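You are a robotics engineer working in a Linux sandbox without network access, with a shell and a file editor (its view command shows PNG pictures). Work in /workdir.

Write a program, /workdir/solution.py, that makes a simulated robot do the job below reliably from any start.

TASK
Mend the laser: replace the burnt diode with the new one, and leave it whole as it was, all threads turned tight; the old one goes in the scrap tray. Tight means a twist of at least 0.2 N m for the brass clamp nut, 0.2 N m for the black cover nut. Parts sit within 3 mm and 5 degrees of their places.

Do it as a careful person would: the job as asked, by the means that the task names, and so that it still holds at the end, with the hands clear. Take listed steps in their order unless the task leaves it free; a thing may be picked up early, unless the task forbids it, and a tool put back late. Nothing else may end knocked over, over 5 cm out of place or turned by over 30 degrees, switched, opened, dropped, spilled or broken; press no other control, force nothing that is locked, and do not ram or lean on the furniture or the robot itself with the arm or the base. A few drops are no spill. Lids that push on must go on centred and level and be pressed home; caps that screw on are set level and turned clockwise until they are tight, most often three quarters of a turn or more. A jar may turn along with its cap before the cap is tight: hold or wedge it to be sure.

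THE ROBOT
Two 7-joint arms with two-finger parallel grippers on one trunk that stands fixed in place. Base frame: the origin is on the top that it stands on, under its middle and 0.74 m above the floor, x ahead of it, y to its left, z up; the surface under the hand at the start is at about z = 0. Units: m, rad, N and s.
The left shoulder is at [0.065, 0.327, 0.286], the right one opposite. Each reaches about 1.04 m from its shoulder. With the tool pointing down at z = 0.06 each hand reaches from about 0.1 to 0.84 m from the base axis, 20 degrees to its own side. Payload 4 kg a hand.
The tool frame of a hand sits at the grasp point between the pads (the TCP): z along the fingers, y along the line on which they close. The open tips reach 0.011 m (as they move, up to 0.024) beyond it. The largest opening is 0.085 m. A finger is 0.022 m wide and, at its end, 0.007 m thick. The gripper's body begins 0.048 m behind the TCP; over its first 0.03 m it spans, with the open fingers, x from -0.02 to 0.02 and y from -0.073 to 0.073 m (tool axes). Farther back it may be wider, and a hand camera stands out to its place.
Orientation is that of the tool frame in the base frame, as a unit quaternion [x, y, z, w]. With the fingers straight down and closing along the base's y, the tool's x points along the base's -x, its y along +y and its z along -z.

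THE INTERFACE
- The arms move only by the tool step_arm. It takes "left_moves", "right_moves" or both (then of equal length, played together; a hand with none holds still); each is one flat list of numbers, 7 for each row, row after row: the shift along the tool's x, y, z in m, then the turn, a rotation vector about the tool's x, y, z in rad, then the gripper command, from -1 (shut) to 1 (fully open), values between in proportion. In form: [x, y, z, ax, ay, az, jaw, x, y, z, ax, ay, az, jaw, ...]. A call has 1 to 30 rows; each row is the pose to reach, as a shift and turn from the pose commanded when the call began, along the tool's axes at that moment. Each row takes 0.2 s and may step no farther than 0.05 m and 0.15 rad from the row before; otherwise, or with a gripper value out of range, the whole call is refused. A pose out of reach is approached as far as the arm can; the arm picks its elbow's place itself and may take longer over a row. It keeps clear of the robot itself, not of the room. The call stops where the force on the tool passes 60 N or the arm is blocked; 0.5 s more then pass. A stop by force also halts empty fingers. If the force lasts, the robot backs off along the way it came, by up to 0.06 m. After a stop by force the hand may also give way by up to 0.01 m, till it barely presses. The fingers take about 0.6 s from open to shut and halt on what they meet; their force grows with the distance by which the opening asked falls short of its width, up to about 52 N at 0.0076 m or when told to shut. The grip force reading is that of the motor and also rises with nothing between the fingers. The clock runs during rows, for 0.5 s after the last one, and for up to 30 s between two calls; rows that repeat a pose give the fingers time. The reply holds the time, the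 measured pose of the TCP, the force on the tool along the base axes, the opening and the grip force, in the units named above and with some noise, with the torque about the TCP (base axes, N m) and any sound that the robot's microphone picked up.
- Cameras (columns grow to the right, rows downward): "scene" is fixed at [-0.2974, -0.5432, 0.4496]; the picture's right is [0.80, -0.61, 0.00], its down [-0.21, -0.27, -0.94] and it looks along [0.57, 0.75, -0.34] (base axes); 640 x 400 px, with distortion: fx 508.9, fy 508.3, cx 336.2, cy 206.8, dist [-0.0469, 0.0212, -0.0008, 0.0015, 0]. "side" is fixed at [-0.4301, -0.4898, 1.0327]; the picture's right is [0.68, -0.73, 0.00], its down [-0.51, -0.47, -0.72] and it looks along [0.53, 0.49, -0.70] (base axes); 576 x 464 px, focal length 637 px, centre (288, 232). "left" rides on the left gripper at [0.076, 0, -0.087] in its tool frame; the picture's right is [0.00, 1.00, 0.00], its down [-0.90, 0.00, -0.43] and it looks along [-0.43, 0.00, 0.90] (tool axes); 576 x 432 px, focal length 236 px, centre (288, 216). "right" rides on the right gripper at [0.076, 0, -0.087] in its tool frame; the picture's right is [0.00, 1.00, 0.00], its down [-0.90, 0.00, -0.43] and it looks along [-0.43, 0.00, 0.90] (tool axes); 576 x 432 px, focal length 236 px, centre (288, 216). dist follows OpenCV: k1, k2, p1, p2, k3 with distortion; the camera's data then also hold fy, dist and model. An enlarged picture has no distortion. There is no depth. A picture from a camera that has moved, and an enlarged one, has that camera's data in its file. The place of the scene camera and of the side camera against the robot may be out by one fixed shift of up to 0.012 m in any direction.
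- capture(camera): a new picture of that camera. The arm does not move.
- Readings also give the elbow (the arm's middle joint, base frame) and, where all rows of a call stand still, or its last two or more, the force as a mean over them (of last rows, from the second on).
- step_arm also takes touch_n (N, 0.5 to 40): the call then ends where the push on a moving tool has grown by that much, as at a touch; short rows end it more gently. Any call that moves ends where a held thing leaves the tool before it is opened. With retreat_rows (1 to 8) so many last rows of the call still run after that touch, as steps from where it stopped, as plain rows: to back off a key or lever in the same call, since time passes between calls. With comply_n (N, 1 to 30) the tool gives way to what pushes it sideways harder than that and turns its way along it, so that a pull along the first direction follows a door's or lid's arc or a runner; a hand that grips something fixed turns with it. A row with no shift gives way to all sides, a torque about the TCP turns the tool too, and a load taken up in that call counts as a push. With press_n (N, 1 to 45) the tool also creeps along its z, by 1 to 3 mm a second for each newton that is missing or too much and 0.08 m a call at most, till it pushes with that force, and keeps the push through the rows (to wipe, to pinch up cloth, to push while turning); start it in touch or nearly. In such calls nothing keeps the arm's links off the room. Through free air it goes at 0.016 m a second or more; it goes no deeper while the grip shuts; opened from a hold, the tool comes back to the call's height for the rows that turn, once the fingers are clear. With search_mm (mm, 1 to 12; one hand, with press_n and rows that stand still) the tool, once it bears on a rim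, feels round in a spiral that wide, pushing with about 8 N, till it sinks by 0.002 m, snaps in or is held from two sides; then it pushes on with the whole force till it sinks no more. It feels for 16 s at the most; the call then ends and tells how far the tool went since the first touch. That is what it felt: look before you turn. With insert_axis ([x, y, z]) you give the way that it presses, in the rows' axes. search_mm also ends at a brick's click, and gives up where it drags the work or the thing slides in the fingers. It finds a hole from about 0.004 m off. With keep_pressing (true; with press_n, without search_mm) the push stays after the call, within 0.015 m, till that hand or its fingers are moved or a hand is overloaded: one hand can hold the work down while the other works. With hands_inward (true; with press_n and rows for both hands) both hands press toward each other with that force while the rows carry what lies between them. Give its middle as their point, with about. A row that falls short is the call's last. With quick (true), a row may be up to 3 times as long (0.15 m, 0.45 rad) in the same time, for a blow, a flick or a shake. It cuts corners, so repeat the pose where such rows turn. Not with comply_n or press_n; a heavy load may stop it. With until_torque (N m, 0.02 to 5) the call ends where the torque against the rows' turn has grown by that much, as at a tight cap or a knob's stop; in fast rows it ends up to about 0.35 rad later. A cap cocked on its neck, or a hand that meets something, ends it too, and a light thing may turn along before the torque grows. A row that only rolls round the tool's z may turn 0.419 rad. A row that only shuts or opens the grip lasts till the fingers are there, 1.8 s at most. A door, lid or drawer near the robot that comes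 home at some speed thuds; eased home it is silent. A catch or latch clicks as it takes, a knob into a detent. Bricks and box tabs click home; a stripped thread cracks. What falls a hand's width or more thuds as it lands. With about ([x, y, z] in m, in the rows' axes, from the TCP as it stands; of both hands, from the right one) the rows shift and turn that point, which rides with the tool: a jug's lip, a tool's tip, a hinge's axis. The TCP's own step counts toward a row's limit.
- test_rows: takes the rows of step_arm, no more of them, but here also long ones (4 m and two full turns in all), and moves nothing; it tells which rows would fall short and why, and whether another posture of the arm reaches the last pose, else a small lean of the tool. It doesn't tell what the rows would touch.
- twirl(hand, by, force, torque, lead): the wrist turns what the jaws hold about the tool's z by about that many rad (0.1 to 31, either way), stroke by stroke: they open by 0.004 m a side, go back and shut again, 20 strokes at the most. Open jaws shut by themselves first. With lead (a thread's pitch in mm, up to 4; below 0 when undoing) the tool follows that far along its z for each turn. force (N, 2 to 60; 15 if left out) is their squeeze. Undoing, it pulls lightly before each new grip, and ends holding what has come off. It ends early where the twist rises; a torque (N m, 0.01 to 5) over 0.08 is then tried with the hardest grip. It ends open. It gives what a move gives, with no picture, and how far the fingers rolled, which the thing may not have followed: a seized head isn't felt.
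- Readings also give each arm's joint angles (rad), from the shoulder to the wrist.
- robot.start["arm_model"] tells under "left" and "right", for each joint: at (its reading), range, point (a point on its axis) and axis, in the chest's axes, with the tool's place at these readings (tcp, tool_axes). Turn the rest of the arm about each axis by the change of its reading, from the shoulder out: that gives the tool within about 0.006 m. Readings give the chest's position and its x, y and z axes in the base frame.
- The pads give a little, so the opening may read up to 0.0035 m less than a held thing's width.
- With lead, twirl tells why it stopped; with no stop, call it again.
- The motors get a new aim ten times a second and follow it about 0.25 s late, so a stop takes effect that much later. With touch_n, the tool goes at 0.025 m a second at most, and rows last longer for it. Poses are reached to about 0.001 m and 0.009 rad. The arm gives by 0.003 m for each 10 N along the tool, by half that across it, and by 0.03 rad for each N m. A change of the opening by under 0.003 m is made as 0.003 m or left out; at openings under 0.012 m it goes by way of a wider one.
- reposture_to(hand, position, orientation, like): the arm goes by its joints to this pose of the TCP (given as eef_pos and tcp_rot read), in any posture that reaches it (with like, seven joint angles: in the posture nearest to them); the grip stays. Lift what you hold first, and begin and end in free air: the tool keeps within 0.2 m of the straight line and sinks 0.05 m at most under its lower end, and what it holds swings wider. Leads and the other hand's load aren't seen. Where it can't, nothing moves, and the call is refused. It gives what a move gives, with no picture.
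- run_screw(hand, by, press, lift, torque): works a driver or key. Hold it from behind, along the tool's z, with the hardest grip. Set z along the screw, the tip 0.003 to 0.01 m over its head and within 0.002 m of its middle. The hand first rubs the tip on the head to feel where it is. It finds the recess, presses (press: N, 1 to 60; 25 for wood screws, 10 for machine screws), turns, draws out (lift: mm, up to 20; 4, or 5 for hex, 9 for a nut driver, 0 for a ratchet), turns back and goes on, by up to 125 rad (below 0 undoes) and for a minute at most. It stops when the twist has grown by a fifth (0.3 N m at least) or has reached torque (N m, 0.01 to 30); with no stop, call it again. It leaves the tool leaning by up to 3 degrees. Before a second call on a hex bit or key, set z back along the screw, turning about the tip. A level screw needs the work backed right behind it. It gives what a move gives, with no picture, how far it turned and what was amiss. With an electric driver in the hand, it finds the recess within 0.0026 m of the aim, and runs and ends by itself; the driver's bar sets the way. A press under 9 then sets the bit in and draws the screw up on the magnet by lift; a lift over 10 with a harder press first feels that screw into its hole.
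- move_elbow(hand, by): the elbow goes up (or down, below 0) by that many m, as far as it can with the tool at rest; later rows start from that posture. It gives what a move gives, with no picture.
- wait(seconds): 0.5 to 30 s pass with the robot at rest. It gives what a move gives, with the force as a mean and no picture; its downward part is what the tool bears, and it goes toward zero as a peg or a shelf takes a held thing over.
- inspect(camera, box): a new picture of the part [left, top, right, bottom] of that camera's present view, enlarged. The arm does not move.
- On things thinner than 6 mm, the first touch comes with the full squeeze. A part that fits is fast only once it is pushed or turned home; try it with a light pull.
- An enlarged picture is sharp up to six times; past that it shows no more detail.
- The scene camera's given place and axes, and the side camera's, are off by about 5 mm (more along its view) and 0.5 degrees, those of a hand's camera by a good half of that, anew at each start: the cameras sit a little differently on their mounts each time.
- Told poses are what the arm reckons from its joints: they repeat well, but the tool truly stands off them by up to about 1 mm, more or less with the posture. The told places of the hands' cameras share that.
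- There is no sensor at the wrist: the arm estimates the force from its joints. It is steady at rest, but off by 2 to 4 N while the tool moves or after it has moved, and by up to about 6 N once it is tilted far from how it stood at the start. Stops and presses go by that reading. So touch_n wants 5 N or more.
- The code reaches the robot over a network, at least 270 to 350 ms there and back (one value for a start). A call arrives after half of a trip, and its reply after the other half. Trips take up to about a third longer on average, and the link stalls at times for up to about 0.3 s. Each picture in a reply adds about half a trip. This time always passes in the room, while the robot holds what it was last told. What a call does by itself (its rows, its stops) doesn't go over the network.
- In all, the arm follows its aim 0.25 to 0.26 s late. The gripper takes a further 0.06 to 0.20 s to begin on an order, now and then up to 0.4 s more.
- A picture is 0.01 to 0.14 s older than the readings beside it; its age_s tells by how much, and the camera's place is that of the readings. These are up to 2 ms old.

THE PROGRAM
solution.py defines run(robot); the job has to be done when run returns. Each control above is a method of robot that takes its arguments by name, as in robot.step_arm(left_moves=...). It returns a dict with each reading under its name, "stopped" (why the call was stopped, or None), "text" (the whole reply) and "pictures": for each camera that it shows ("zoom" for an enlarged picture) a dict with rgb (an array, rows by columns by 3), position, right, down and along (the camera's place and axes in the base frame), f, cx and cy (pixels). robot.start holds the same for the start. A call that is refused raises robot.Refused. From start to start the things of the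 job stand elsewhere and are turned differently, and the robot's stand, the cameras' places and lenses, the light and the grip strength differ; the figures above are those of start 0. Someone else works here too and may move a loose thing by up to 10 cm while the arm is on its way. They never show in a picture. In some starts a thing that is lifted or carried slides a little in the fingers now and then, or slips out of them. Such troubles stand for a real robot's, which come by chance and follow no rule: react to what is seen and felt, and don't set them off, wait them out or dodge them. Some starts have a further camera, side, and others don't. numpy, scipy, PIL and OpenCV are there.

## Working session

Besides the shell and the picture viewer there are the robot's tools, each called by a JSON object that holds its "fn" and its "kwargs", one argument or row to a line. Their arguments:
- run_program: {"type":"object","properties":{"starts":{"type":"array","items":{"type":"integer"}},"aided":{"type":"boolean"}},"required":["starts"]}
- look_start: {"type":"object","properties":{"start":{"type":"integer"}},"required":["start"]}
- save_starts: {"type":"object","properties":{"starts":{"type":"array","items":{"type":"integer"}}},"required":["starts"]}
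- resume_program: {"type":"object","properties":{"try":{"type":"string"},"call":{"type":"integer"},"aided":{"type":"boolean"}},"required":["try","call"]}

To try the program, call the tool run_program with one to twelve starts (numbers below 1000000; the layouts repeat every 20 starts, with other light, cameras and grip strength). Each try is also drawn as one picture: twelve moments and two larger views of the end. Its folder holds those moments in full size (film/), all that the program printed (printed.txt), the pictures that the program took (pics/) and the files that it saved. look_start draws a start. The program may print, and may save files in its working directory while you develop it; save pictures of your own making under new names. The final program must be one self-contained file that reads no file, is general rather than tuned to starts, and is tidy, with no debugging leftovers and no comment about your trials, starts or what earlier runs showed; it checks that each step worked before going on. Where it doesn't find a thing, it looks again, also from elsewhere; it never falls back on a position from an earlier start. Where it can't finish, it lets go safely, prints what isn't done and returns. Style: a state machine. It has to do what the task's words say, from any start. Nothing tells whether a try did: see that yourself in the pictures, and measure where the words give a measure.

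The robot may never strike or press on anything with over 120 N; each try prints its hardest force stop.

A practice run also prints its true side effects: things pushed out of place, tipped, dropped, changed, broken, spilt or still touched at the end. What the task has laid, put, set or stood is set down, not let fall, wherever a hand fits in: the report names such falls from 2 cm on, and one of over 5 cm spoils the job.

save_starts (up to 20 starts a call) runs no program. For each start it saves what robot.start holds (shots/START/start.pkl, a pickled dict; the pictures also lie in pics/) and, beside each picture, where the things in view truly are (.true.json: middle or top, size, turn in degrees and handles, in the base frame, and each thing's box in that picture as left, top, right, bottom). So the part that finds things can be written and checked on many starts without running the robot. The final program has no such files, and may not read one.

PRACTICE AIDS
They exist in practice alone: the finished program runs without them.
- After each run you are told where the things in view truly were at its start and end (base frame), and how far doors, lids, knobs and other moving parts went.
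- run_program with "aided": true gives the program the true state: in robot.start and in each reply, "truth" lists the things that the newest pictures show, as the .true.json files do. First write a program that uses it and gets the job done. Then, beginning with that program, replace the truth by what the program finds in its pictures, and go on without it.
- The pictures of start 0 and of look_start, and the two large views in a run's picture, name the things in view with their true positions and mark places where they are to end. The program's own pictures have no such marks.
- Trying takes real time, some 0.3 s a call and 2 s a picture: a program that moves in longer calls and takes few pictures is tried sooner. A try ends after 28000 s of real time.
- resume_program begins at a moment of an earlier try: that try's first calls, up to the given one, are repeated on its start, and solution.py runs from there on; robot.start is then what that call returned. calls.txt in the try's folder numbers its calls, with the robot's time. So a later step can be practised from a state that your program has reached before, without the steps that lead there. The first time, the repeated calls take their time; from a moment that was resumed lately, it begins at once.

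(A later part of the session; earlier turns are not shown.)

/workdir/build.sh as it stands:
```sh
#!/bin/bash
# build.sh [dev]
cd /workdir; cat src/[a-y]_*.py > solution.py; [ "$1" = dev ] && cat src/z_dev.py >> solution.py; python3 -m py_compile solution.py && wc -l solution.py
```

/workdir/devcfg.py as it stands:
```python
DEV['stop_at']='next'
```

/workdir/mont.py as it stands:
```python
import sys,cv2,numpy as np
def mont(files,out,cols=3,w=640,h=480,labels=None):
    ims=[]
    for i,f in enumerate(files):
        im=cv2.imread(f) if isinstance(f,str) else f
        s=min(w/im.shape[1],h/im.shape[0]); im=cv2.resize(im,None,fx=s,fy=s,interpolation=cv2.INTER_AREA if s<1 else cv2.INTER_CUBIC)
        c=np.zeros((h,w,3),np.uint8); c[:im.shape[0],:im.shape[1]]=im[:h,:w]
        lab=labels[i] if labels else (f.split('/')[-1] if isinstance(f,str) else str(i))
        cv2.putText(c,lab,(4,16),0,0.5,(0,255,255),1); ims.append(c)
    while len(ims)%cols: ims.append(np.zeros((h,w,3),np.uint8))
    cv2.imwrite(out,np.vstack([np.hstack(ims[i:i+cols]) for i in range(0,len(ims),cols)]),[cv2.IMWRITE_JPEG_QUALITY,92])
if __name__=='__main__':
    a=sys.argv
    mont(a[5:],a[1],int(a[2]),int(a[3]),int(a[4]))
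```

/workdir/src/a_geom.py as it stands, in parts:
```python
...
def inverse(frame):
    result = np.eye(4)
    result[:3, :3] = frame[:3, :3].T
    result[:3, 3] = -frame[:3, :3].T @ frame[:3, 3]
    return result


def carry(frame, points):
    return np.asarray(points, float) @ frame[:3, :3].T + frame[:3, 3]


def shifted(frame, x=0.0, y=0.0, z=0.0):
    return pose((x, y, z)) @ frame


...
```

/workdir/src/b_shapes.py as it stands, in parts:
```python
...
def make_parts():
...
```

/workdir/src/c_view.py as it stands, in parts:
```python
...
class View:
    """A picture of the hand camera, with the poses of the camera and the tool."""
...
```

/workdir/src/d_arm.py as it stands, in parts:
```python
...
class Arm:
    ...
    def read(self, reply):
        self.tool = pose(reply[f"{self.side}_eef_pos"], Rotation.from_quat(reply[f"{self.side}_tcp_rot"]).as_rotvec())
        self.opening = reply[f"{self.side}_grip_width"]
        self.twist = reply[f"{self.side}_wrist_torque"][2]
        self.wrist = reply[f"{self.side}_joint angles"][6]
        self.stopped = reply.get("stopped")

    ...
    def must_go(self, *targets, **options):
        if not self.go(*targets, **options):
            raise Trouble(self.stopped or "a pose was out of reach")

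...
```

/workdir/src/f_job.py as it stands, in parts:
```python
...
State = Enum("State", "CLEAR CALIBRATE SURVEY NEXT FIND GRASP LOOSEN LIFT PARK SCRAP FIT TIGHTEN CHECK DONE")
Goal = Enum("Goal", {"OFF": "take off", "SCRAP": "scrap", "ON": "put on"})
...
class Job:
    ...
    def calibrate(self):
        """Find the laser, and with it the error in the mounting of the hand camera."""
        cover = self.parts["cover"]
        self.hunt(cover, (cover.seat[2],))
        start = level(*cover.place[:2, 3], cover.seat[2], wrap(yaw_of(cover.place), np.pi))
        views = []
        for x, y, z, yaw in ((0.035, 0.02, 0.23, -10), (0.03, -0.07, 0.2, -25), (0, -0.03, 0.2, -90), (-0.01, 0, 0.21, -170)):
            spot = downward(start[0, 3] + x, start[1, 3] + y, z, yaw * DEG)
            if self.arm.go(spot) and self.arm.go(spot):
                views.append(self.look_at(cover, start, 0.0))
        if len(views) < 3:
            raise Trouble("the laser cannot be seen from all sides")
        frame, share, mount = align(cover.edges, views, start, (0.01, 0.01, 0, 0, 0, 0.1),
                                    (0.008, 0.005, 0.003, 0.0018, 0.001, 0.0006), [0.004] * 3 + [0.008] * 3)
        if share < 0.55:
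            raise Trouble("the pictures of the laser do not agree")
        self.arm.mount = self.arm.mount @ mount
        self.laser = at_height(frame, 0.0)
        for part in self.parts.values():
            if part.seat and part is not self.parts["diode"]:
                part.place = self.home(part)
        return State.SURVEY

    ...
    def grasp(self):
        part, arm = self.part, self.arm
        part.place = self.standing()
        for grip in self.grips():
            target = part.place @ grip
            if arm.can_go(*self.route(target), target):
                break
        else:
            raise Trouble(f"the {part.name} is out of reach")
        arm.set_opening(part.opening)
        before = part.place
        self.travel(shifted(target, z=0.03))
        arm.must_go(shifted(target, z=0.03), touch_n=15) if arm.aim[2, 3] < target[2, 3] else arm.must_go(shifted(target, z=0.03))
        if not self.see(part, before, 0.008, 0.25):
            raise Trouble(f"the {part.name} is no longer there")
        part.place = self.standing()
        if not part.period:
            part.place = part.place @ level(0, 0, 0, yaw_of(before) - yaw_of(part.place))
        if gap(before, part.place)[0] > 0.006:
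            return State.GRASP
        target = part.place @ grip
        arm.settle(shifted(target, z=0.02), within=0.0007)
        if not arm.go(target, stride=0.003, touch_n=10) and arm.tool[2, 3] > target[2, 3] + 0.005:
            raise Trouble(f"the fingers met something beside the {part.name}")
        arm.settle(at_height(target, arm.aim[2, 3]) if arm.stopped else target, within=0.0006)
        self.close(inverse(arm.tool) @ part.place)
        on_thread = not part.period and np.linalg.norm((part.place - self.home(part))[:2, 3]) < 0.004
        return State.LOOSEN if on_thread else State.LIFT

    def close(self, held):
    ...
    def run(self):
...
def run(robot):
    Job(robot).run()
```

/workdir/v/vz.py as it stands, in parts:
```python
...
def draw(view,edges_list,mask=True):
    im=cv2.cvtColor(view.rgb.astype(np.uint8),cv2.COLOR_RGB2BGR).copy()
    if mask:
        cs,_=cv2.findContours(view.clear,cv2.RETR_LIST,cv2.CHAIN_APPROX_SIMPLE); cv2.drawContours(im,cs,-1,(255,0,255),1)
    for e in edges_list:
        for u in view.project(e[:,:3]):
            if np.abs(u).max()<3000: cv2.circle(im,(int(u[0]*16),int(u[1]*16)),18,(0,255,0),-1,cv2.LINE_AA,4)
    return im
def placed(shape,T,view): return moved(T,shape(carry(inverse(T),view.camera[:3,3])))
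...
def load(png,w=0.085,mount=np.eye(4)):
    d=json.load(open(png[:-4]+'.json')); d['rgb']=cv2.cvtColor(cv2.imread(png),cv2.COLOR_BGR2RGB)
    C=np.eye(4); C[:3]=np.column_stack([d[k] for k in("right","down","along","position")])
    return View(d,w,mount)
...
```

{"fn": "run_program", "kwargs": {
  "starts": [0,1,2,3,4,5,6,7,8,9,10,11],
  "aided": true
}}

```text
start 0: the program ran to its end; ended at 53 s after 26 calls; force stops 0; side effects: none; picture: runs/020_start0/film.png
truly, at the start (base frame, m): diode middle [0.314, -0.091, 0.008], turned -100.0 degrees; red laser cover middle [0.21, 0.12, 0.07], turned -90.0 degrees; black cover nut middle [0.21, 0.188, 0.11], turned -90.0 degrees; black cover nut middle [0.21, 0.052, 0.11], turned -90.0 degrees; scrap tray top [0.14, -0.095, 0.004], turned 117.0 degrees; laser leaflet middle [0.481, 0.195, 0.133], turned -95.0 degrees; diode keeper middle [0.346, -0.158, 0.01], turned -57.0 degrees; scrap tray middle [0.14, -0.095, 0.013], turned -63.0 degrees
truly, at the end (base frame, m): diode middle [0.314, -0.091, 0.008], turned -100.0 degrees; red laser cover middle [0.21, 0.12, 0.07], turned -90.0 degrees; black cover nut middle [0.21, 0.188, 0.11], turned -90.0 degrees; black cover nut middle [0.21, 0.052, 0.11], turned -90.0 degrees; scrap tray top [0.14, -0.095, 0.004], turned 117.0 degrees; diode keeper middle [0.346, -0.158, 0.01], turned -57.0 degrees
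the laser is mended
time 53.3 calls 26 pics 10 cpu 15

start 1: the program ran to its end; ended at 52 s after 26 calls; force stops 0; side effects: none; picture: runs/020_start1/film.png
truly, at the start (base frame, m): diode middle [0.348, 0.021, 0.008], turned -96.0 degrees; red laser cover middle [0.21, 0.17, 0.07], turned -90.0 degrees; black cover nut middle [0.21, 0.238, 0.11], turned -90.0 degrees; black cover nut middle [0.21, 0.102, 0.11], turned -90.0 degrees; scrap tray top [0.258, -0.2, 0.004], turned 54.0 degrees; diode keeper middle [0.3, -0.065, 0.01], turned -90.0 degrees; laser leaflet middle [0.474, 0.296, 0.133], turned -93.0 degrees; scrap tray middle [0.258, -0.2, 0.013], turned -126.0 degrees
truly, at the end (base frame, m): diode middle [0.348, 0.021, 0.008], turned -96.0 degrees; red laser cover middle [0.21, 0.17, 0.07], turned -90.0 degrees; black cover nut middle [0.21, 0.238, 0.11], turned -90.0 degrees; black cover nut middle [0.21, 0.102, 0.11], turned -90.0 degrees; scrap tray top [0.258, -0.2, 0.004], turned 54.0 degrees; scrap tray middle [0.258, -0.2, 0.013], turned -126.0 degrees; diode keeper middle [0.3, -0.065, 0.01], turned -90.0 degrees; laser leaflet middle [0.474, 0.296, 0.133], turned -93.0 degrees
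the laser is mended
time 52.1 calls 26 pics 10 cpu 14

start 2: the program ran to its end; ended at 51 s after 26 calls; force stops 0; side effects: none; picture: runs/020_start2/film.png
truly, at the start (base frame, m): diode middle [0.347, 0.018, 0.008], turned 178.0 degrees; red laser cover middle [0.21, 0.22, 0.07], turned -90.0 degrees; black cover nut middle [0.21, 0.288, 0.11], turned -90.0 degrees; black cover nut middle [0.21, 0.152, 0.11], turned -90.0 degrees; scrap tray top [0.149, 0.021, 0.004], turned 50.0 degrees; laser leaflet middle [0.495, 0.235, 0.133], turned -91.0 degrees; diode keeper middle [0.308, -0.042, 0.01], turned -78.0 degrees; scrap tray middle [0.149, 0.021, 0.013], turned -130.0 degrees
truly, at the end (base frame, m): diode middle [0.347, 0.018, 0.008], turned 178.0 degrees; red laser cover middle [0.21, 0.22, 0.07], turned -90.0 degrees; black cover nut middle [0.21, 0.288, 0.11], turned -90.0 degrees; black cover nut middle [0.21, 0.152, 0.11], turned -90.0 degrees; scrap tray top [0.149, 0.021, 0.004], turned 50.0 degrees; diode keeper middle [0.308, -0.042, 0.01], turned -78.0 degrees
the laser is mended
time 50.9 calls 26 pics 10 cpu 15

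start 3: the program ran to its end; ended at 50 s after 24 calls; force stops 0; side effects: none; picture: runs/020_start3/film.png
truly, at the start (base frame, m): diode middle [0.147, -0.071, 0.008], turned 54.0 degrees; red laser cover middle [0.16, 0.17, 0.07], turned -90.0 degrees; black cover nut middle [0.16, 0.238, 0.11], turned -90.0 degrees; black cover nut middle [0.16, 0.102, 0.11], turned -90.0 degrees; scrap tray top [0.035, -0.196, 0.004], turned 121.0 degrees; laser leaflet middle [0.367, 0.288, 0.133], turned -90.0 degrees; diode keeper middle [0.25, -0.065, 0.01], turned -90.0 degrees
truly, at the end (base frame, m): diode middle [0.147, -0.071, 0.008], turned 54.0 degrees; red laser cover middle [0.16, 0.17, 0.07], turned -90.0 degrees; black cover nut middle [0.16, 0.238, 0.11], turned -90.0 degrees; black cover nut middle [0.16, 0.102, 0.11], turned -90.0 degrees; scrap tray top [0.035, -0.196, 0.004], turned 121.0 degrees; laser leaflet middle [0.367, 0.288, 0.133], turned -90.0 degrees; diode keeper middle [0.25, -0.065, 0.01], turned -90.0 degrees
the laser is mended
time 49.9 calls 24 pics 9 cpu 14

start 4: the program ran to its end; ended at 53 s after 26 calls; force stops 0; side effects: none; picture: runs/020_start4/film.png
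truly, at the start (base frame, m): diode middle [0.264, 0.217, 0.008], turned 101.0 degrees; red laser cover middle [0.16, 0.17, 0.07], turned -90.0 degrees; black cover nut middle [0.16, 0.238, 0.11], turned -90.0 degrees; black cover nut middle [0.16, 0.102, 0.11], turned -90.0 degrees; scrap tray top [0.119, -0.073, 0.004], turned 97.0 degrees; laser leaflet middle [0.419, 0.09, 0.133], turned -91.0 degrees; diode keeper middle [0.25, -0.065, 0.01], turned -90.0 degrees; scrap tray middle [0.119, -0.073, 0.013], turned -83.0 degrees
truly, at the end (base frame, m): diode middle [0.264, 0.217, 0.008], turned 101.0 degrees; red laser cover middle [0.16, 0.17, 0.07], turned -90.0 degrees; black cover nut middle [0.16, 0.238, 0.11], turned -90.0 degrees; black cover nut middle [0.16, 0.102, 0.11], turned -90.0 degrees; scrap tray top [0.119, -0.073, 0.004], turned 97.0 degrees; diode keeper middle [0.25, -0.065, 0.01], turned -90.0 degrees; laser leaflet middle [0.419, 0.09, 0.133], turned -91.0 degrees
the laser is mended
time 52.7 calls 26 pics 10 cpu 14

start 5: the program ran to its end; ended at 53 s after 26 calls; force stops 0; side effects: none; picture: runs/020_start5/film.png
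truly, at the start (base frame, m): diode middle [0.229, -0.14, 0.008], turned 33.0 degrees; red laser cover middle [0.26, 0.12, 0.07], turned -90.0 degrees; black cover nut middle [0.26, 0.188, 0.11], turned -90.0 degrees; black cover nut middle [0.26, 0.052, 0.11], turned -90.0 degrees; scrap tray top [0.11, -0.183, 0.004], turned 126.0 degrees; laser leaflet middle [0.486, 0.154, 0.133], turned -88.0 degrees; diode keeper middle [0.35, -0.115, 0.01], turned -90.0 degrees
truly, at the end (base frame, m): diode middle [0.229, -0.14, 0.008], turned 33.0 degrees; red laser cover middle [0.26, 0.12, 0.07], turned -90.0 degrees; black cover nut middle [0.26, 0.188, 0.11], turned -90.0 degrees; black cover nut middle [0.26, 0.052, 0.11], turned -90.0 degrees; scrap tray top [0.11, -0.183, 0.004], turned 126.0 degrees; diode keeper middle [0.35, -0.115, 0.01], turned -90.0 degrees
the laser is mended
time 52.4 calls 26 pics 10 cpu 14

start 6: the program ran to its end; ended at 49 s after 26 calls; force stops 0; side effects: none; picture: runs/020_start6/film.png
truly, at the start (base frame, m): diode middle [0.065, 0.146, 0.008], turned -81.0 degrees; red laser cover middle [0.16, 0.12, 0.07], turned -90.0 degrees; black cover nut middle [0.16, 0.188, 0.11], turned -90.0 degrees; black cover nut middle [0.16, 0.052, 0.11], turned -90.0 degrees; scrap tray top [0.085, -0.163, 0.004], turned 100.0 degrees; laser leaflet middle [0.435, 0.177, 0.133], turned -86.0 degrees; diode keeper middle [0.25, -0.115, 0.01], turned -90.0 degrees
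truly, at the end (base frame, m): diode middle [0.065, 0.146, 0.008], turned -81.0 degrees; red laser cover middle [0.16, 0.12, 0.07], turned -90.0 degrees; black cover nut middle [0.16, 0.188, 0.11], turned -90.0 degrees; black cover nut middle [0.16, 0.052, 0.11], turned -90.0 degrees; scrap tray top [0.085, -0.163, 0.004], turned 100.0 degrees; diode keeper middle [0.25, -0.115, 0.01], turned -90.0 degrees
the laser is mended
time 48.9 calls 26 pics 10 cpu 14

start 7: the program ran to its end; ended at 53 s after 26 calls; force stops 0; side effects: none; picture: runs/020_start7/film.png
truly, at the start (base frame, m): diode middle [0.339, 0.15, 0.008], turned 71.0 degrees; red laser cover middle [0.21, 0.22, 0.07], turned -90.0 degrees; black cover nut middle [0.21, 0.152, 0.11], turned -90.0 degrees; scrap tray top [0.162, -0.032, 0.004], turned 71.0 degrees; laser leaflet middle [0.49, 0.122, 0.133], turned -94.0 degrees; diode keeper middle [0.3, -0.015, 0.01], turned -90.0 degrees; scrap tray middle [0.162, -0.032, 0.013], turned -109.0 degrees
truly, at the end (base frame, m): diode middle [0.339, 0.15, 0.008], turned 71.0 degrees; red laser cover middle [0.21, 0.22, 0.07], turned -90.0 degrees; black cover nut middle [0.21, 0.152, 0.11], turned -90.0 degrees; scrap tray top [0.162, -0.032, 0.004], turned 71.0 degrees; diode keeper middle [0.3, -0.015, 0.01], turned -90.0 degrees
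the laser is mended
time 52.4 calls 26 pics 10 cpu 15

start 8: the program ran to its end; ended at 53 s after 26 calls; force stops 0; side effects: none; picture: runs/020_start8/film.png
truly, at the start (base frame, m): diode middle [0.329, -0.135, 0.012], turned -82.0 degrees; red laser cover middle [0.21, 0.17, 0.07], turned -90.0 degrees; black cover nut middle [0.21, 0.238, 0.11], turned -90.0 degrees; black cover nut middle [0.21, 0.102, 0.11], turned -90.0 degrees; scrap tray top [0.045, -0.154, 0.004], turned 115.0 degrees; laser leaflet middle [0.464, 0.234, 0.133], turned -98.0 degrees; diode keeper middle [0.333, -0.068, 0.01], turned -66.0 degrees
truly, at the end (base frame, m): diode middle [0.329, -0.135, 0.012], turned -82.0 degrees; red laser cover middle [0.21, 0.17, 0.07], turned -90.0 degrees; black cover nut middle [0.21, 0.238, 0.11], turned -90.0 degrees; black cover nut middle [0.21, 0.102, 0.11], turned -90.0 degrees; scrap tray top [0.045, -0.154, 0.004], turned 115.0 degrees; diode keeper middle [0.333, -0.068, 0.01], turned -66.0 degrees
the laser is mended
time 52.4 calls 26 pics 10 cpu 15

start 9: the program ran to its end; ended at 55 s after 26 calls; force stops 0; side effects: none; picture: runs/020_start9/film.png
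truly, at the start (base frame, m): diode middle [0.438, 0.013, 0.008], turned 94.0 degrees; red laser cover middle [0.31, 0.17, 0.07], turned -90.0 degrees; black cover nut middle [0.31, 0.238, 0.11], turned -90.0 degrees; black cover nut middle [0.31, 0.102, 0.11], turned -90.0 degrees; scrap tray top [0.265, -0.145, 0.004], turned 94.0 degrees; diode keeper middle [0.4, -0.065, 0.01], turned -90.0 degrees; laser leaflet middle [0.582, 0.13, 0.133], turned -86.0 degrees; scrap tray middle [0.265, -0.145, 0.013], turned -86.0 degrees
truly, at the end (base frame, m): diode middle [0.438, 0.013, 0.008], turned 94.0 degrees; red laser cover middle [0.31, 0.17, 0.07], turned -90.0 degrees; black cover nut middle [0.31, 0.238, 0.11], turned -90.0 degrees; black cover nut middle [0.31, 0.102, 0.11], turned -90.0 degrees; scrap tray top [0.265, -0.145, 0.004], turned 94.0 degrees; diode keeper middle [0.4, -0.065, 0.01], turned -90.0 degrees; scrap tray middle [0.265, -0.145, 0.013], turned -86.0 degrees
the laser is mended
time 54.9 calls 26 pics 10 cpu 15

start 10: the program ran to its end; ended at 52 s after 26 calls; force stops 0; side effects: none; picture: runs/020_start10/film.png
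truly, at the start (base frame, m): diode middle [0.378, -0.024, 0.008], turned -179.0 degrees; red laser cover middle [0.26, 0.12, 0.07], turned -90.0 degrees; black cover nut middle [0.26, 0.188, 0.11], turned -90.0 degrees; black cover nut middle [0.26, 0.052, 0.11], turned -90.0 degrees; scrap tray top [0.195, -0.09, 0.004], turned -26.0 degrees; diode keeper middle [0.35, -0.115, 0.01], turned -90.0 degrees; laser leaflet middle [0.536, 0.112, 0.133], turned -87.0 degrees; scrap tray middle [0.195, -0.09, 0.013], turned 154.0 degrees
truly, at the end (base frame, m): diode middle [0.378, -0.024, 0.008], turned -179.0 degrees; red laser cover middle [0.26, 0.12, 0.07], turned -90.0 degrees; black cover nut middle [0.26, 0.188, 0.11], turned -90.0 degrees; black cover nut middle [0.26, 0.052, 0.11], turned -90.0 degrees; scrap tray top [0.195, -0.09, 0.004], turned -26.0 degrees; diode keeper middle [0.35, -0.115, 0.01], turned -90.0 degrees; scrap tray middle [0.195, -0.09, 0.013], turned 154.0 degrees; laser leaflet middle [0.536, 0.112, 0.133], turned -87.0 degrees
the laser is mended
time 51.6 calls 26 pics 10 cpu 14

start 11: the program ran to its end; ended at 54 s after 26 calls; force stops 0; side effects: none; picture: runs/020_start11/film.png
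truly, at the start (base frame, m): diode middle [0.204, 0.136, 0.008], turned -9.0 degrees; red laser cover middle [0.31, 0.17, 0.07], turned -90.0 degrees; black cover nut middle [0.31, 0.238, 0.11], turned -90.0 degrees; black cover nut middle [0.31, 0.102, 0.11], turned -90.0 degrees; scrap tray top [0.212, -0.126, 0.004], turned 116.0 degrees; diode keeper middle [0.4, -0.065, 0.01], turned -90.0 degrees; scrap tray middle [0.212, -0.126, 0.013], turned -64.0 degrees; laser leaflet middle [0.545, 0.253, 0.133], turned -77.0 degrees
truly, at the end (base frame, m): diode middle [0.204, 0.136, 0.008], turned -9.0 degrees; red laser cover middle [0.31, 0.17, 0.07], turned -90.0 degrees; black cover nut middle [0.31, 0.238, 0.11], turned -90.0 degrees; black cover nut middle [0.31, 0.102, 0.11], turned -90.0 degrees; scrap tray top [0.212, -0.126, 0.004], turned 116.0 degrees; diode keeper middle [0.4, -0.065, 0.01], turned -90.0 degrees; scrap tray middle [0.212, -0.126, 0.013], turned -64.0 degrees
the laser is mended
time 53.7 calls 26 pics 10 cpu 15
```

```bash
cd /workdir; for s in 0 1 2 3 4 5 6 7 8 9 10 11; do grep -h -E "laser \(|new diode|test|stop" runs/020_start$s/log.txt | sed 's/^\[[0-9 ]*\] *//' | cut -c1-170; done; grep -h tray runs/020_start{0,3}/log.txt
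```

```text
laser (209.5,119.7,0.0|y0.1 t0.0) mount [-0.4268  2.8965 -3.6786] [-0.1488 -0.3626  0.0874] 0.9 truth [0.21, 0.12, 0.07] -90.0 0
see#9 new diode (315.7,-92.3,4.4|y-10.3 t0.9)  [0.88] truth [0.314, -0.091, 0.008] -100.0 75
laser (209.8,170.0,0.0|y0.1 t0.0) mount [-1.9669  0.2562 -8.0343] [0.1274 0.0093 0.0239] 0.88 truth [0.21, 0.17, 0.07] -90.0 0
see#9 new diode (354.2,19.4,-4.2|y-7.1 t2.1)  [0.58, 0.23, 0.71, 0.24] truth [0.348, 0.021, 0.008] -96.0 0
laser (210.4,220.4,0.0|y-0.1 t0.0) mount [-0.2639  1.4118  0.0439] [0.072  0.0458 0.0195] 0.93 truth [0.21, 0.22, 0.07] -90.0 0
see#9 new diode (347.6,18.8,9.7|y-92.6 t2.7)  [0.92] truth [0.347, 0.018, 0.008] 178.0 0
laser (159.8,171.2,0.0|y-0.7 t0.0) mount [ 2.5797  0.4485 -4.828 ] [-0.2555 -0.3335  0.581 ] 0.92 truth [0.16, 0.17, 0.07] -90.0 0
see#8 new diode (144.3,-72.0,2.8|y143.6 t1.6)  [0.57, 0.08, 0.61, 0.08] truth [0.147, -0.071, 0.008] 54.0 0
laser (159.6,170.6,0.0|y0.1 t0.0) mount [-2.0308  0.8745 -2.7973] [0.1414 0.0838 0.2534] 0.95 truth [0.16, 0.17, 0.07] -90.0 0
see#9 new diode (264.7,217.4,6.9|y-167.8 t3.7)  [0.77] truth [0.264, 0.217, 0.008] 101.0 0
laser (259.8,120.2,0.0|y0.0 t0.0) mount [1.1211 0.2515 2.3847] [ 0.0234 -0.0398 -0.0551] 0.93 truth [0.26, 0.12, 0.07] -90.0 0
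see#9 new diode (229.5,-141.9,6.6|y124.9 t3.9)  [0.78] truth [0.229, -0.14, 0.008] 33.0 0
laser (159.6,120.3,0.0|y0.0 t0.0) mount [-2.8223  0.3066  2.5404] [-0.2387  0.3092  0.2625] 0.91 truth [0.16, 0.12, 0.07] -90.0 0
see#9 new diode (64.9,147.2,6.7|y10.2 t4.4)  [0.84] truth [0.065, 0.146, 0.008] -81.0 0
laser (208.8,219.5,0.0|y0.1 t0.0) mount [2.8069 0.6421 1.2297] [-0.1035  0.1566 -0.057 ] 0.91 truth [0.21, 0.22, 0.07] -90.0 0
see#9 new diode (342.3,150.4,-5.6|y160.7 t4.0)  [0.5, 0.06, 0.72] truth [0.339, 0.15, 0.008] 71.0 0
laser (209.9,169.8,0.0|y0.2 t0.0) mount [-1.1972  0.082  -1.5984] [-0.0953 -0.1062 -0.2379] 0.92 truth [0.21, 0.17, 0.07] -90.0 0
see#9 new diode (331.6,-135.5,8.2|y2.5 t3.3)  [0.71, 0.15, 0.7, 0.15] truth [0.329, -0.135, 0.012] -82.0 18
laser (309.9,169.9,0.0|y0.1 t0.0) mount [ 0.469  -0.2001 -0.3021] [0.1274 0.1853 0.0828] 0.92 truth [0.31, 0.17, 0.07] -90.0 0
see#9 new diode (438.6,12.9,6.5|y-173.8 t3.0)  [0.73] truth [0.438, 0.013, 0.008] 94.0 0
laser (260.7,120.1,0.0|y-0.2 t0.0) mount [ 3.0735 -1.0524 -5.2469] [-0.3762 -0.1391 -0.0536] 0.87 truth [0.26, 0.12, 0.07] -90.0 0
see#9 new diode (379.8,-24.6,7.9|y-89.8 t2.3)  [0.83] truth [0.378, -0.024, 0.008] -179.0 0
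laser (309.9,170.3,0.0|y0.2 t0.0) mount [ 2.1306  0.8711 -2.7049] [-0.4229  0.0606 -0.5053] 0.94 truth [0.31, 0.17, 0.07] -90.0 0
see#9 new diode (203.5,135.3,6.8|y77.6 t3.6)  [0.52, 0.16, 0.47, 0.16] truth [0.204, 0.136, 0.008] -9.0 0
[22 36]   see#8 scrap tray (139.3,-93.2,-0.1|y-63.0 t1.2)  [0.97] truth [0.14, -0.095, 0.013] -63.0 0
[20 33]   see#7 scrap tray (32.4,-192.8,-3.1|y-59.5 t0.8)  [0.89] 
```

```bash
cd /workdir; rm devcfg.py; python3 - <<'E'
s=open('src/f_job.py').read()
s=s.replace("((0.035, 0.02, 0.23, -10), (0.03, -0.07, 0.2, -25), (0, -0.03, 0.2, -90), (-0.01, 0, 0.21, -170))","((0.035, 0.07, 0.23, -10), (0.03, -0.08, 0.21, -10), (0, -0.03, 0.2, -90), (-0.01, 0, 0.21, -170))")
s=s.replace("""        arm.must_go(shifted(target, z=0.03), touch_n=15) if arm.aim[2, 3] < target[2, 3] else arm.must_go(shifted(target, z=0.03))
""","""        arm.must_go(shifted(target, z=0.03), stride=0.02)
""")
s=s.replace("""        return State.LOOSEN if on_thread else State.LIFT
""","""        if not on_thread:
            return State.LIFT
        if self.goal is Goal.OFF and not self.troubles:
            part.seat = (*carry(inverse(self.laser), part.place[:3, 3])[:2], part.seat[2])
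        return State.LOOSEN
""")
open('src/f_job.py','w').write(s)
E
./build.sh dev
```

```text
1272 solution.py
```

{"fn": "run_program", "kwargs": {
  "starts": [0],
  "aided": true
}}

```text
start 0: the program ran to its end; ended at 1662 s after 1148 calls; force stops 0; side effects: none; picture: runs/021_start0/film.png
truly, at the start (base frame, m): diode middle [0.314, -0.091, 0.008], turned -100.0 degrees; red laser cover middle [0.21, 0.12, 0.07], turned -90.0 degrees; black cover nut middle [0.21, 0.188, 0.11], turned -90.0 degrees; black cover nut middle [0.21, 0.052, 0.11], turned -90.0 degrees; scrap tray top [0.14, -0.095, 0.004], turned 117.0 degrees; laser leaflet middle [0.481, 0.195, 0.133], turned -95.0 degrees; diode keeper middle [0.346, -0.158, 0.01], turned -57.0 degrees; scrap tray middle [0.14, -0.095, 0.013], turned -63.0 degrees
truly, at the end (base frame, m): diode middle [0.228, 0.136, 0.042], turned -91.0 degrees; green clamp bar middle [0.578, -0.209, 0.005], turned -165.0 degrees; copper heat shield middle [0.385, -0.405, 0.042], turned -90.0 degrees; red laser cover middle [0.535, -0.37, 0.056], turned -90.0 degrees; brass clamp nut middle [0.475, -0.231, 0.008], turned -133.0 degrees; black cover nut middle [0.46, -0.165, 0.008], turned -46.0 degrees; black cover nut middle [0.365, -0.271, 0.008], turned -45.0 degrees; burnt diode middle [0.142, -0.088, 0.012], turned 71.0 degrees; scrap tray top [0.14, -0.095, 0.004], turned 117.0 degrees; diode keeper middle [0.346, -0.158, 0.01], turned -57.0 degrees
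fit: the clamp bar does not go home
fit: the clamp bar does not go home
fit: the clamp bar does not go home
fit: the clamp bar does not go home
park: a pose was out of reach
find: stopped in row 4 (right hand): the arm was blocked (hand on something outside); the commanded pose is now the measured one
find: a pose was out of reach
not done: put on the clamp bar
not done: put on the brass clamp nut
not done: put on the heat shield
not done: put on the red cover
not done: put on the black cover nut
not done: put on the black cover nut
time 1661.6 calls 1148 pics 102 cpu 41
```

```bash
cd /workdir; sed -n '12,48p' runs/021_start0/log.txt | cut -c1-190; echo ...; grep -vE "roll|pull" runs/021_start0/log.txt | sed -n '22,112p' | cut -c1-190
```

```text
[33 64]   see#12 black cover nut (209.3,52.3,104.4|y0.0 t0.2) off(-0.2,0.6,1.4|y-0.0 t0.2) [0.95] truth [0.21, 0.052, 0.11] -90.0 0
[37 70] LOOSEN black cover nut at (209.8,52.3,130.5|y-90.0 t180.0) w 0.0261
[40 74]     roll -2.42->-2.42 z 130.9 aim 130.8 w 0.0261 tw 0.05 q7 1.869 [0.4, -1.3, -0.3] elb 0.543
[41 75]     pull 0.4 -7.5 False
[47 90]     roll -5.50->-5.50 z 131.7 aim 131.7 w 0.0252 tw 0.19 q7 1.838 [1.5, -1.2, -0.6] elb 0.5279
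[48 92]     pull 0.0 -10.9 False
[54 107]     roll -5.50->-5.50 z 133.3 aim 132.6 w 0.0261 tw 0.0 q7 1.836 [0.7, 0.7, -0.1] elb 0.526
[55 108]     pull 0.0 -10.7 False
[61 124]     roll -5.50->-5.50 z 134.1 aim 133.6 w 0.0252 tw -0.01 q7 1.817 [0.2, -0.5, -1.1] elb 0.516
[62 125]     pull 0.0 -12.8 False
[68 141]     roll -5.50->-5.51 z 134.8 aim 134.4 w 0.0261 tw 0.02 q7 1.817 [0.8, -2.6, -1.0] elb 0.516
[69 142]     pull 0.0 -11.2 False
[75 159]     roll -5.50->-5.50 z 135.3 aim 135.2 w 0.0252 tw -0.12 q7 1.878 [1.1, -1.9, -1.3] elb 0.5441
[76 160]     pull 0.0 -11.3 False
[82 176]     roll -5.50->-5.50 z 136.1 aim 136.0 w 0.0261 tw -0.1 q7 1.827 [-0.7, -0.2, -0.6] elb 0.5219
[83 177]     pull 0.0 -12.2 False
[91 195]     roll -5.50->-5.50 z 137.7 aim 137.1 w 0.0252 tw 0.01 q7 1.874 [1.2, 0.5, -1.6] elb 0.544
[92 196]     pull 3.6 -1.5 True
[92 196] LIFT black cover nut at (209.4,51.8,141.3|y48.8 t179.6) w 0.0252
[93 198] PARK black cover nut at (209.2,51.9,160.7|y48.7 t179.6) w 0.0252
[98 207]   held#13 black cover nut change(-0.1,0.2,1.3|y0.0 t0.0) vs nominal(-0.1,0.2,1.4|y0.0 t0.0) [0.92] w 0.0252
[104 215]   sink 1.5 lateral [0.1728 0.1198] [0.4, 1.2, 0.5]
[106 218] CHECK black cover nut at (364.7,-270.8,62.3|y-89.8 t179.4) w 0.0351
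[107 218]   see#14 black cover nut (364.8,-270.2,1.8|y0.0 t0.0)  [0.89] truth [0.365, -0.271, 0.008] -45.0 0
[107 218] NEXT black cover nut at (364.7,-270.8,62.3|y-89.8 t179.4) w 0.0351
[107 218] FIND black cover nut at (364.7,-270.8,62.3|y-89.8 t179.4) w 0.0351
[110 225]   see#15 black cover nut (209.4,188.3,105.0|y0.0 t0.3) off(-0.1,0.6,2.0|y0.0 t0.3) [1.0] truth [0.21, 0.188, 0.11] -90.0 0
[110 225] GRASP black cover nut at (211.4,188.0,190.8|y-90.1 t179.7) w 0.0351
[115 229]   see#16 black cover nut (209.5,188.6,104.5|y0.0 t0.2) off(-0.0,0.9,1.5|y0.0 t0.2) [0.98] truth [0.21, 0.188, 0.11] -90.0 0
[119 236] LOOSEN black cover nut at (209.9,189.5,131.2|y-89.7 t179.7) w 0.0261
[122 240]     roll -2.86->-2.86 z 131.5 aim 131.0 w 0.0261 tw -0.04 q7 2.398 [-0.7, -1.2, 0.4] elb 0.4671
[123 242]     pull 0.0 -8.5 False
[129 257]     roll -5.50->-5.50 z 132.3 aim 132.1 w 0.0252 tw -0.02 q7 2.463 [1.0, -1.7, -1.1] elb 0.503
[130 258]     pull 0.0 -8.9 False
[136 275]     roll -5.50->-5.50 z 133.1 aim 132.9 w 0.0261 tw 0.08 q7 2.468 [-0.7, -1.6, -0.5] elb 0.5041
[137 276]     pull 0.0 -7.8 False
[143 293]     roll -5.50->-5.50 z 133.6 aim 133.5 w 0.0252 tw 0.12 q7 2.478 [3.7, 4.4, -0.2] elb 0.5102
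...
[110 225]   see#15 black cover nut (209.4,188.3,105.0|y0.0 t0.3) off(-0.1,0.6,2.0|y0.0 t0.3) [1.0] truth [0.21, 0.188, 0.11] -90.0 0
[110 225] GRASP black cover nut at (211.4,188.0,190.8|y-90.1 t179.7) w 0.0351
[115 229]   see#16 black cover nut (209.5,188.6,104.5|y0.0 t0.2) off(-0.0,0.9,1.5|y0.0 t0.2) [0.98] truth [0.21, 0.188, 0.11] -90.0 0
[119 236] LOOSEN black cover nut at (209.9,189.5,131.2|y-89.7 t179.7) w 0.0261
[172 365] LIFT black cover nut at (209.6,188.9,141.8|y74.0 t180.0) w 0.0252
[173 367] PARK black cover nut at (209.3,188.5,160.7|y74.0 t180.0) w 0.0252
[178 378]   held#17 black cover nut change(-0.1,1.4,1.2|y0.0 t0.6) vs nominal(-0.1,0.9,1.0|y0.2 t0.7) [0.92] w 0.0252
[185 387]   sink 0.9 lateral [0.1958 0.1905] [0.8, -1.3, 3.8]
[187 390] CHECK black cover nut at (460.3,-166.2,62.5|y-89.9 t179.5) w 0.0351
[188 390]   see#18 black cover nut (460.1,-164.6,1.9|y0.3 t0.1)  [0.84] truth [0.46, -0.165, 0.008] -46.0 0
[188 390] NEXT black cover nut at (460.3,-166.2,62.5|y-89.9 t179.5) w 0.0351
[188 390] FIND red cover at (460.3,-166.2,62.5|y-89.9 t179.5) w 0.0351
[191 396]   see#19 red cover (209.6,119.7,14.0|y0.0 t0.2) off(0.1,-0.0,-0.0|y-0.0 t0.2) [1.0] truth [0.21, 0.12, 0.07] -90.0 0
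[191 396] GRASP red cover at (210.3,120.7,190.0|y-90.2 t179.8) w 0.0351
[196 401]   see#20 red cover (209.4,119.7,14.1|y0.0 t0.2) off(-0.1,0.0,0.1|y0.0 t0.2) [1.0] truth [0.21, 0.12, 0.07] -90.0 0
[204 412] LIFT red cover at (209.5,119.8,130.4|y-89.8 t179.6) w 0.0139
[205 414] PARK red cover at (209.6,120.2,149.1|y-89.8 t179.8) w 0.0139
[210 424]   held#21 red cover change(-0.1,-0.3,0.5|y0.3 t0.7) vs nominal(-0.1,-0.0,-0.0|y-0.0 t0.6) [1.0] w 0.0139
[217 434]   sink 0.4 lateral [-0.5179  0.1379] [2.1, 0.4, -1.7]
[219 437] CHECK red cover at (535.2,-370.2,151.0|y-90.2 t179.5) w 0.0304
[220 437]   see#22 red cover (534.5,-370.4,-0.1|y-0.2 t0.2)  [1.0] truth [0.535, -0.37, 0.056] -90.0 0
[220 437] NEXT red cover at (535.2,-370.2,151.0|y-90.2 t179.5) w 0.0304
[220 437] FIND heat shield at (535.2,-370.2,151.0|y-90.2 t179.5) w 0.0304
[224 446]   see#23 heat shield (210.0,119.2,12.9|y-0.0 t0.2) off(0.5,-0.5,-1.1|y-0.1 t0.2) [0.95] truth [0.21, 0.12, 0.056] -90.0 0
[224 446] GRASP heat shield at (207.2,119.0,165.0|y-89.7 t179.9) w 0.0304
[229 451]   see#24 heat shield (209.8,119.2,13.1|y-0.1 t0.2) off(0.3,-0.5,-0.9|y-0.1 t0.2) [0.96] truth [0.21, 0.12, 0.056] -90.0 0
[233 458] LIFT heat shield at (209.9,119.6,105.2|y-90.2 t179.8) w 0.02
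[234 460] PARK heat shield at (209.5,119.6,123.4|y-90.2 t179.8) w 0.02
[239 470]   held#25 heat shield change(0.0,0.1,-6.5|y1.3 t1.0) vs nominal(0.0,-0.3,-6.4|y1.4 t1.0) [0.66, 0.71, 0.91] w 0.02
[247 480]   sink -0.4 lateral [ 0.1465 -0.3207] [0.2, 0.2, 0.2]
[249 483] CHECK heat shield at (384.7,-405.2,131.9|y-91.5 t179.7) w 0.0319
[250 483]   see#26 heat shield (384.9,-405.6,-1.4|y0.0 t0.1)  [0.93] truth [0.385, -0.405, 0.042] -90.0 0
[250 483] NEXT heat shield at (384.7,-405.2,131.9|y-91.5 t179.7) w 0.0319
[250 483] FIND brass clamp nut at (384.7,-405.2,131.9|y-91.5 t179.7) w 0.0319
[253 490]   see#27 brass clamp nut (198.5,136.1,59.8|y0.0 t0.1) off(0.0,0.5,0.8|y-0.0 t0.1) [0.99] truth [0.199, 0.136, 0.066] -90.0 0
[253 490] GRASP brass clamp nut at (197.2,135.6,158.1|y-90.2 t179.7) w 0.0319
[258 495]   see#28 brass clamp nut (198.6,136.2,60.1|y0.0 t0.2) off(0.1,0.5,1.1|y-0.0 t0.2) [0.98] truth [0.199, 0.136, 0.066] -90.0 0
[263 503] LOOSEN brass clamp nut at (198.8,136.4,89.1|y-89.8 t179.7) w 0.0261
[326 636] LIFT brass clamp nut at (198.8,136.5,98.3|y61.2 t179.8) w 0.0252
[327 638] PARK brass clamp nut at (198.7,136.1,119.2|y61.3 t179.8) w 0.0252
[332 649]   held#29 brass clamp nut change(-0.1,0.9,1.0|y-0.0 t0.0) vs nominal(-0.1,0.6,0.4|y-0.1 t0.0) [0.96] w 0.0252
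[338 657]   sink 1.4 lateral [0.1889 0.0691] [0.9, 0.5, 0.8]
[340 660] CHECK brass clamp nut at (475.5,-230.4,65.6|y-90.0 t179.6) w 0.0351
[341 660]   see#30 brass clamp nut (474.9,-230.0,1.9|y-0.1 t0.0)  [0.93] truth [0.475, -0.231, 0.008] -133.0 0
[341 660] NEXT brass clamp nut at (475.5,-230.4,65.6|y-90.0 t179.6) w 0.0351
[341 660] FIND clamp bar at (475.5,-230.4,65.6|y-90.0 t179.6) w 0.0351
[345 667]   see#31 clamp bar (199.7,135.5,48.8|y-0.1 t0.2) off(1.1,-0.2,-1.2|y-0.2 t0.2) [0.95] truth [0.202, 0.136, 0.055] -90.0 0
[345 667] GRASP clamp bar at (198.7,135.4,160.1|y0.3 t179.7) w 0.0351
[350 672]   see#32 clamp bar (198.4,135.6,50.4|y-0.1 t0.4) off(-0.2,-0.1,0.4|y-0.1 t0.4) [0.89] truth [0.202, 0.136, 0.055] -90.0 0
[355 680] LIFT clamp bar at (188.4,135.9,75.9|y0.2 t179.7) w 0.0159
[356 683] PARK clamp bar at (188.4,135.8,105.7|y0.2 t179.7) w 0.0159
[361 692]   held#33 clamp bar change(-0.3,-0.1,2.5|y0.2 t1.1) vs nominal(-0.4,-0.1,2.5|y-0.2 t1.3) [0.88] w 0.0159
[367 700]   sink 2.4 lateral [-0.0429 -0.0111] [1.2, 0.9, 1.4]
[369 703] CHECK clamp bar at (545.4,-155.3,60.5|y-90.5 t178.9) w 0.0235
[370 703]   see#34 clamp bar (544.9,-167.3,-0.6|y-90.5 t0.4)  [0.91] truth [0.545, -0.17, 0.005] 179.0 0
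[370 703] NEXT clamp bar at (545.4,-155.3,60.5|y-90.5 t178.9) w 0.0235
[370 703] FIND burnt diode at (545.4,-155.3,60.5|y-90.5 t178.9) w 0.0235
[373 710]   see#35 burnt diode (228.0,136.6,43.2|y-0.0 t1.7) off(0.5,0.9,1.2|y-0.1 t1.7) [0.81] truth [0.228, 0.136, 0.042] -90.0 3
[373 710] GRASP burnt diode at (227.4,136.1,160.5|y-90.2 t179.8) w 0.0235
[378 716]   see#36 burnt diode (228.1,136.4,42.7|y-0.0 t2.3) off(0.5,0.7,0.7|y-0.1 t2.3) [0.89] truth [0.228, 0.136, 0.042] -90.0 3
[382 723] LIFT burnt diode at (228.1,132.0,63.3|y-90.1 t155.0) w 0.0157
[383 725] SCRAP burnt diode at (228.3,131.6,83.3|y-90.1 t155.0) w 0.0157
[387 732]   see#37 scrap tray (140.1,-94.8,-1.1|y-63.4 t0.1)  [0.94] truth [0.14, -0.095, 0.013] -63.0 0
[389 735]   held#38 burnt diode change(-0.0,-0.8,-1.3|y-0.0 t10.5) vs nominal(-0.0,-1.3,-1.5|y0.0 t10.4) [0.76] w 0.0157
[397 746]   sink -1.5 lateral [-0.3724  0.4858] [1.0, 0.8, 2.7]
[399 749] CHECK burnt diode at (145.3,-81.5,67.6|y71.1 t145.0) w 0.0241
[400 749]   see#39 burnt diode (142.3,-88.6,9.8|y161.1 t1.2)  [0.95] truth [0.142, -0.088, 0.012] 71.0 15
[400 749] NEXT burnt diode at (145.3,-81.5,67.6|y71.1 t145.0) w 0.0241
[400 749] FIND new diode at (145.3,-81.5,67.6|y71.1 t145.0) w 0.0241
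[404 758]   see#40 new diode (313.8,-91.4,5.8|y-10.1 t2.0)  [0.93] truth [0.314, -0.091, 0.008] -100.0 75
[404 758] GRASP new diode at (315.6,-92.3,159.9|y-100.6 t179.7) w 0.0241
[409 765]   see#41 new diode (313.8,-90.7,6.4|y-9.9 t2.7)  [0.79] truth [0.314, -0.091, 0.008] -100.0 75
[413 772] LIFT new diode at (313.2,-94.9,29.4|y-99.7 t154.9) w 0.0157
[414 774] FIT new diode at (314.0,-95.2,49.3|y-99.7 t154.8) w 0.0157
[417 782]   held#42 new diode change(-0.0,-0.7,-3.7|y-0.1 t3.2) vs nominal(-0.0,-0.9,-3.9|y-0.0 t3.2) [1.0] w 0.0157
[417 782] PARK new diode at (226.9,130.8,79.6|y-89.9 t155.1) w 0.0157
[421 789]   held#43 new diode change(-0.1,0.0,-0.1|y-0.0 t0.0) vs nominal(-0.1,-0.9,-4.0|y-0.1 t3.2) [1.0] w 0.0157
[430 802]   sink -2.4 lateral [0.5693 0.0845] [1.4, 0.4, 1.9]
[432 805] FIND new diode at (205.6,372.1,64.3|y-90.1 t158.6) w 0.0241
[435 808]   see#44 new diode (205.6,374.8,4.3|y-0.6 t4.0)  [0.96] truth [0.206, 0.376, 0.008] -91.0 75
[435 808] GRASP new diode at (205.6,373.5,160.4|y-89.8 t178.6) w 0.0241
[440 816]   see#45 new diode (205.3,375.1,3.7|y-0.4 t3.8)  [0.82] truth [0.206, 0.376, 0.008] -91.0 75
[444 822] LIFT new diode at (205.7,371.1,26.6|y-90.3 t154.8) w 0.0157
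[445 824] FIT new diode at (205.0,370.0,43.3|y-90.4 t155.1) w 0.0157
[448 832]   held#46 new diode change(-0.1,-0.1,1.2|y0.2 t4.7) vs nominal(-0.1,-0.4,-0.5|y0.4 t4.6) [0.99] w 0.0157
[467 853]   sink -0.8 lateral [-0.2738 -0.0151] [-0.2, 0.4, 1.4]
[469 856] CHECK new diode at (227.1,133.9,98.3|y-90.5 t159.7) w 0.0241
[470 856]   see#47 new diode (227.4,136.5,41.1|y-0.6 t2.0) off(-0.2,0.8,-0.9|y-0.6 t2.0) [0.86] truth [0.228, 0.136, 0.042] -91.0 75
[470 856] NEXT new diode at (227.1,133.9,98.3|y-90.5 t159.7) w 0.0241
[470 856] FIND clamp bar at (227.1,133.9,98.3|y-90.5 t159.7) w 0.0241
[473 863]   see#48 clamp bar (544.9,-167.7,-1.3|y-90.7 t0.1)  [0.98] truth [0.545, -0.17, 0.005] 179.0 0
```

```bash
cd /workdir; grep -vE "roll|pull" runs/021_start0/log.txt | sed -n '113,128p' | cut -c1-190; echo ...; tail -32 runs/021_start0/log.txt | head -25| cut -c1-190
cat > v/sv.py <<'E'
# sv.py run n n n ... : montage of saved views with model overlay
exec(open('/workdir/v/vz.py').read())
def lv(run,n):
    d=pickle.load(open(f'/workdir/runs/{run}/views/{n:03d}.pkl','rb')); p=d['pic']; p['rgb']=cv2.imdecode(d['jpg'],1)
    return View(p,d['opening'],d['mount']),d
if __name__=='__main__' and sys.argv[0].endswith('sv.py'):
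    ims=[];labs=[];P=make_parts(); run=None
    for a in sys.argv[1:]:
        if 'start' in a: run=a; continue
        v,d=lv(run,int(a)); E=[]
        if d['part'] and os.environ.get('OV'):
            p=P[d['part'][0]]; T=v.tool@d['held'] if d['held'] is not None else d['places'][d['part'][0]]
            E=[placed(p.edges,T,v)]
        ims.append(draw(v,E,mask=False)); labs.append(f"{run[-3:]} #{a} {d['state']}")
    c=min(len(ims),4 if len(ims)>6 or len(ims)==4 else 3); w=int(os.environ.get('W',440))
    mont(ims,'/workdir/v/a.jpg',c,w,w*3//4,labs)
E
python3 v/sv.py 021_start0 24 25 33 36 38 42 46 50
```

```text
[473 863] GRASP clamp bar at (545.4,-167.3,158.4|y-90.6 t179.7) w 0.0241
[478 869]   see#49 clamp bar (545.0,-167.8,-0.9|y-90.4 t0.3)  [0.89] truth [0.545, -0.17, 0.005] 179.0 0
[482 876] LIFT clamp bar at (545.5,-157.7,26.0|y-90.5 t179.8) w 0.0159
[483 878] FIT clamp bar at (545.1,-158.1,55.4|y-90.6 t179.8) w 0.0159
[487 889]   held#50 clamp bar change(-2.5,-0.2,2.9|y0.3 t1.5) vs nominal(-3.0,-0.2,2.3|y-0.1 t1.7) [0.78] w 0.0159
[505 908]   sink 7.6 lateral [-0.723  -0.5023] [-1.3, 0.8, 0.5]
[507 910]   held#51 clamp bar change(-0.3,0.0,0.3|y0.1 t2.0) vs nominal(-3.2,-0.1,2.6|y0.0 t3.5) [0.76] w 0.0159
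[524 929]   sink 7.6 lateral [-0.8125 -0.1674] [-1.3, 0.6, 2.6]
[526 930]   held#52 clamp bar change(-0.3,-0.0,0.2|y0.0 t2.3) vs nominal(-3.6,-0.2,2.8|y0.0 t5.1) [0.76] w 0.0159
[543 949]   sink 7.5 lateral [-0.7258 -0.4038] [-1.8, -1.0, 0.3]
[545 951]   held#53 clamp bar change(-1.2,0.0,0.8|y0.0 t3.7) vs nominal(-4.7,-0.2,3.8|y0.1 t8.4) [0.85] w 0.0159
[553 960]   sink 21.7 lateral [0.0329 0.0713] [1.3, -0.6, 2.9]
[555 961]   held#54 clamp bar change(-0.4,-0.0,0.4|y0.1 t1.1) vs nominal(-5.1,-0.2,4.3|y0.2 t8.6) [0.9] w 0.0159
[565 972]   sink 22.0 lateral [-0.2185  0.3219] [1.1, 0.1, 1.9]
[567 973]   held#55 clamp bar change(0.2,0.0,-0.1|y-0.0 t0.7) vs nominal(-4.9,-0.2,4.1|y0.2 t8.4) [0.92] w 0.0159
[576 984]   sink 21.8 lateral [0.6977 0.0931] [1.7, -0.5, 2.9]
...
[1045 1544]   held#95 clamp bar change(-0.4,-0.0,0.4|y-0.0 t0.0) vs nominal(-3.5,-0.2,3.1|y0.2 t6.1) [0.89] w 0.0159
[1052 1552]   sink 20.1 lateral [-1.0996  0.1214] [0.6, 1.4, 0.8]
[1054 1554]   held#96 clamp bar change(-0.1,-0.0,-0.1|y-0.1 t0.0) vs nominal(-3.6,-0.3,3.1|y0.1 t6.3) [0.85] w 0.0159
[1060 1561]   sink 21.1 lateral [-0.0696 -0.1974] [2.7, -0.7, -1.3]
[1062 1562]   held#97 clamp bar change(-0.4,-0.0,0.4|y-0.0 t0.0) vs nominal(-3.9,-0.3,3.5|y0.0 t6.6) [0.91] w 0.0159
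[1072 1573]   sink 20.2 lateral [-0.8733 -0.1293] [0.1, 0.6, 0.9]
[1074 1574]   held#98 clamp bar change(0.0,0.1,0.1|y0.2 t0.0) vs nominal(-3.9,-0.2,3.6|y0.2 t6.5) [0.92] w 0.0159
[1080 1581]   sink 21.9 lateral [-0.349   0.1693] [0.7, -1.2, 0.6]
[1082 1582]   held#99 clamp bar change(-0.2,0.0,0.2|y-0.0 t0.0) vs nominal(-4.1,-0.2,3.8|y0.2 t6.7) [0.92] w 0.0159
[1100 1602]   sink 3.5 lateral [-1.3416  0.9366] [-0.4, 0.8, 2.1]
[1102 1604]   held#100 clamp bar change(-0.3,-0.0,0.0|y-0.2 t1.8) vs nominal(-4.4,-0.2,3.9|y0.1 t9.4) [0.95] w 0.0159
[1112 1616]   sink 21.8 lateral [ 0.4562 -0.192 ] [1.0, -0.9, -0.8]
[1114 1617]   held#101 clamp bar change(-0.0,0.0,0.0|y0.0 t0.0) vs nominal(-4.4,-0.2,3.9|y0.1 t9.4) [0.88] w 0.0159
[1125 1629]   sink 20.6 lateral [-1.13    0.1888] [0.7, -0.8, 2.6]
[1126 1630] PRINT fit: the clamp bar does not go home
[1126 1630] PARK clamp bar at (188.7,136.8,95.6|y-0.1 t170.1) w 0.0159
[1131 1640]   held#102 clamp bar change(-0.2,-0.0,0.7|y0.0 t0.0) vs nominal(-4.5,-0.2,4.7|y0.1 t10.5) [0.89] w 0.0159
[1136 1647]   sink 6.0 lateral [0.399 1.066] [1.6, 2.7, 6.0]
[1137 1647]     test row 5, 6 (row 5: joint 4 at its end (1 is at the shoulder); short by 0.069 m and 0.0 rad; no clear posture reaches the last pose from here; i
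[1139 1651] PRINT park: a pose was out of reach
[1141 1654] FIND clamp bar at (568.5,-191.3,156.0|y-88.5 t169.5) w 0.0212
[1143 1656]     stop stopped in row 4 (right hand): the arm was blocked (hand on something  [0.5625, -0.1955, 0.2105] [-0.3, 0.4, -0.7] [-0.05, -0.13, -0.04]
[1143 1656] PRINT find: stopped in row 4 (right hand): the arm was blocked (hand on something outside); the commanded pose is now the measured one
[1144 1658] FIND clamp bar at (562.1,-195.0,210.3|y-86.7 t176.2) w 0.0229
[1146 1659] PRINT find: a pose was out of reach
```

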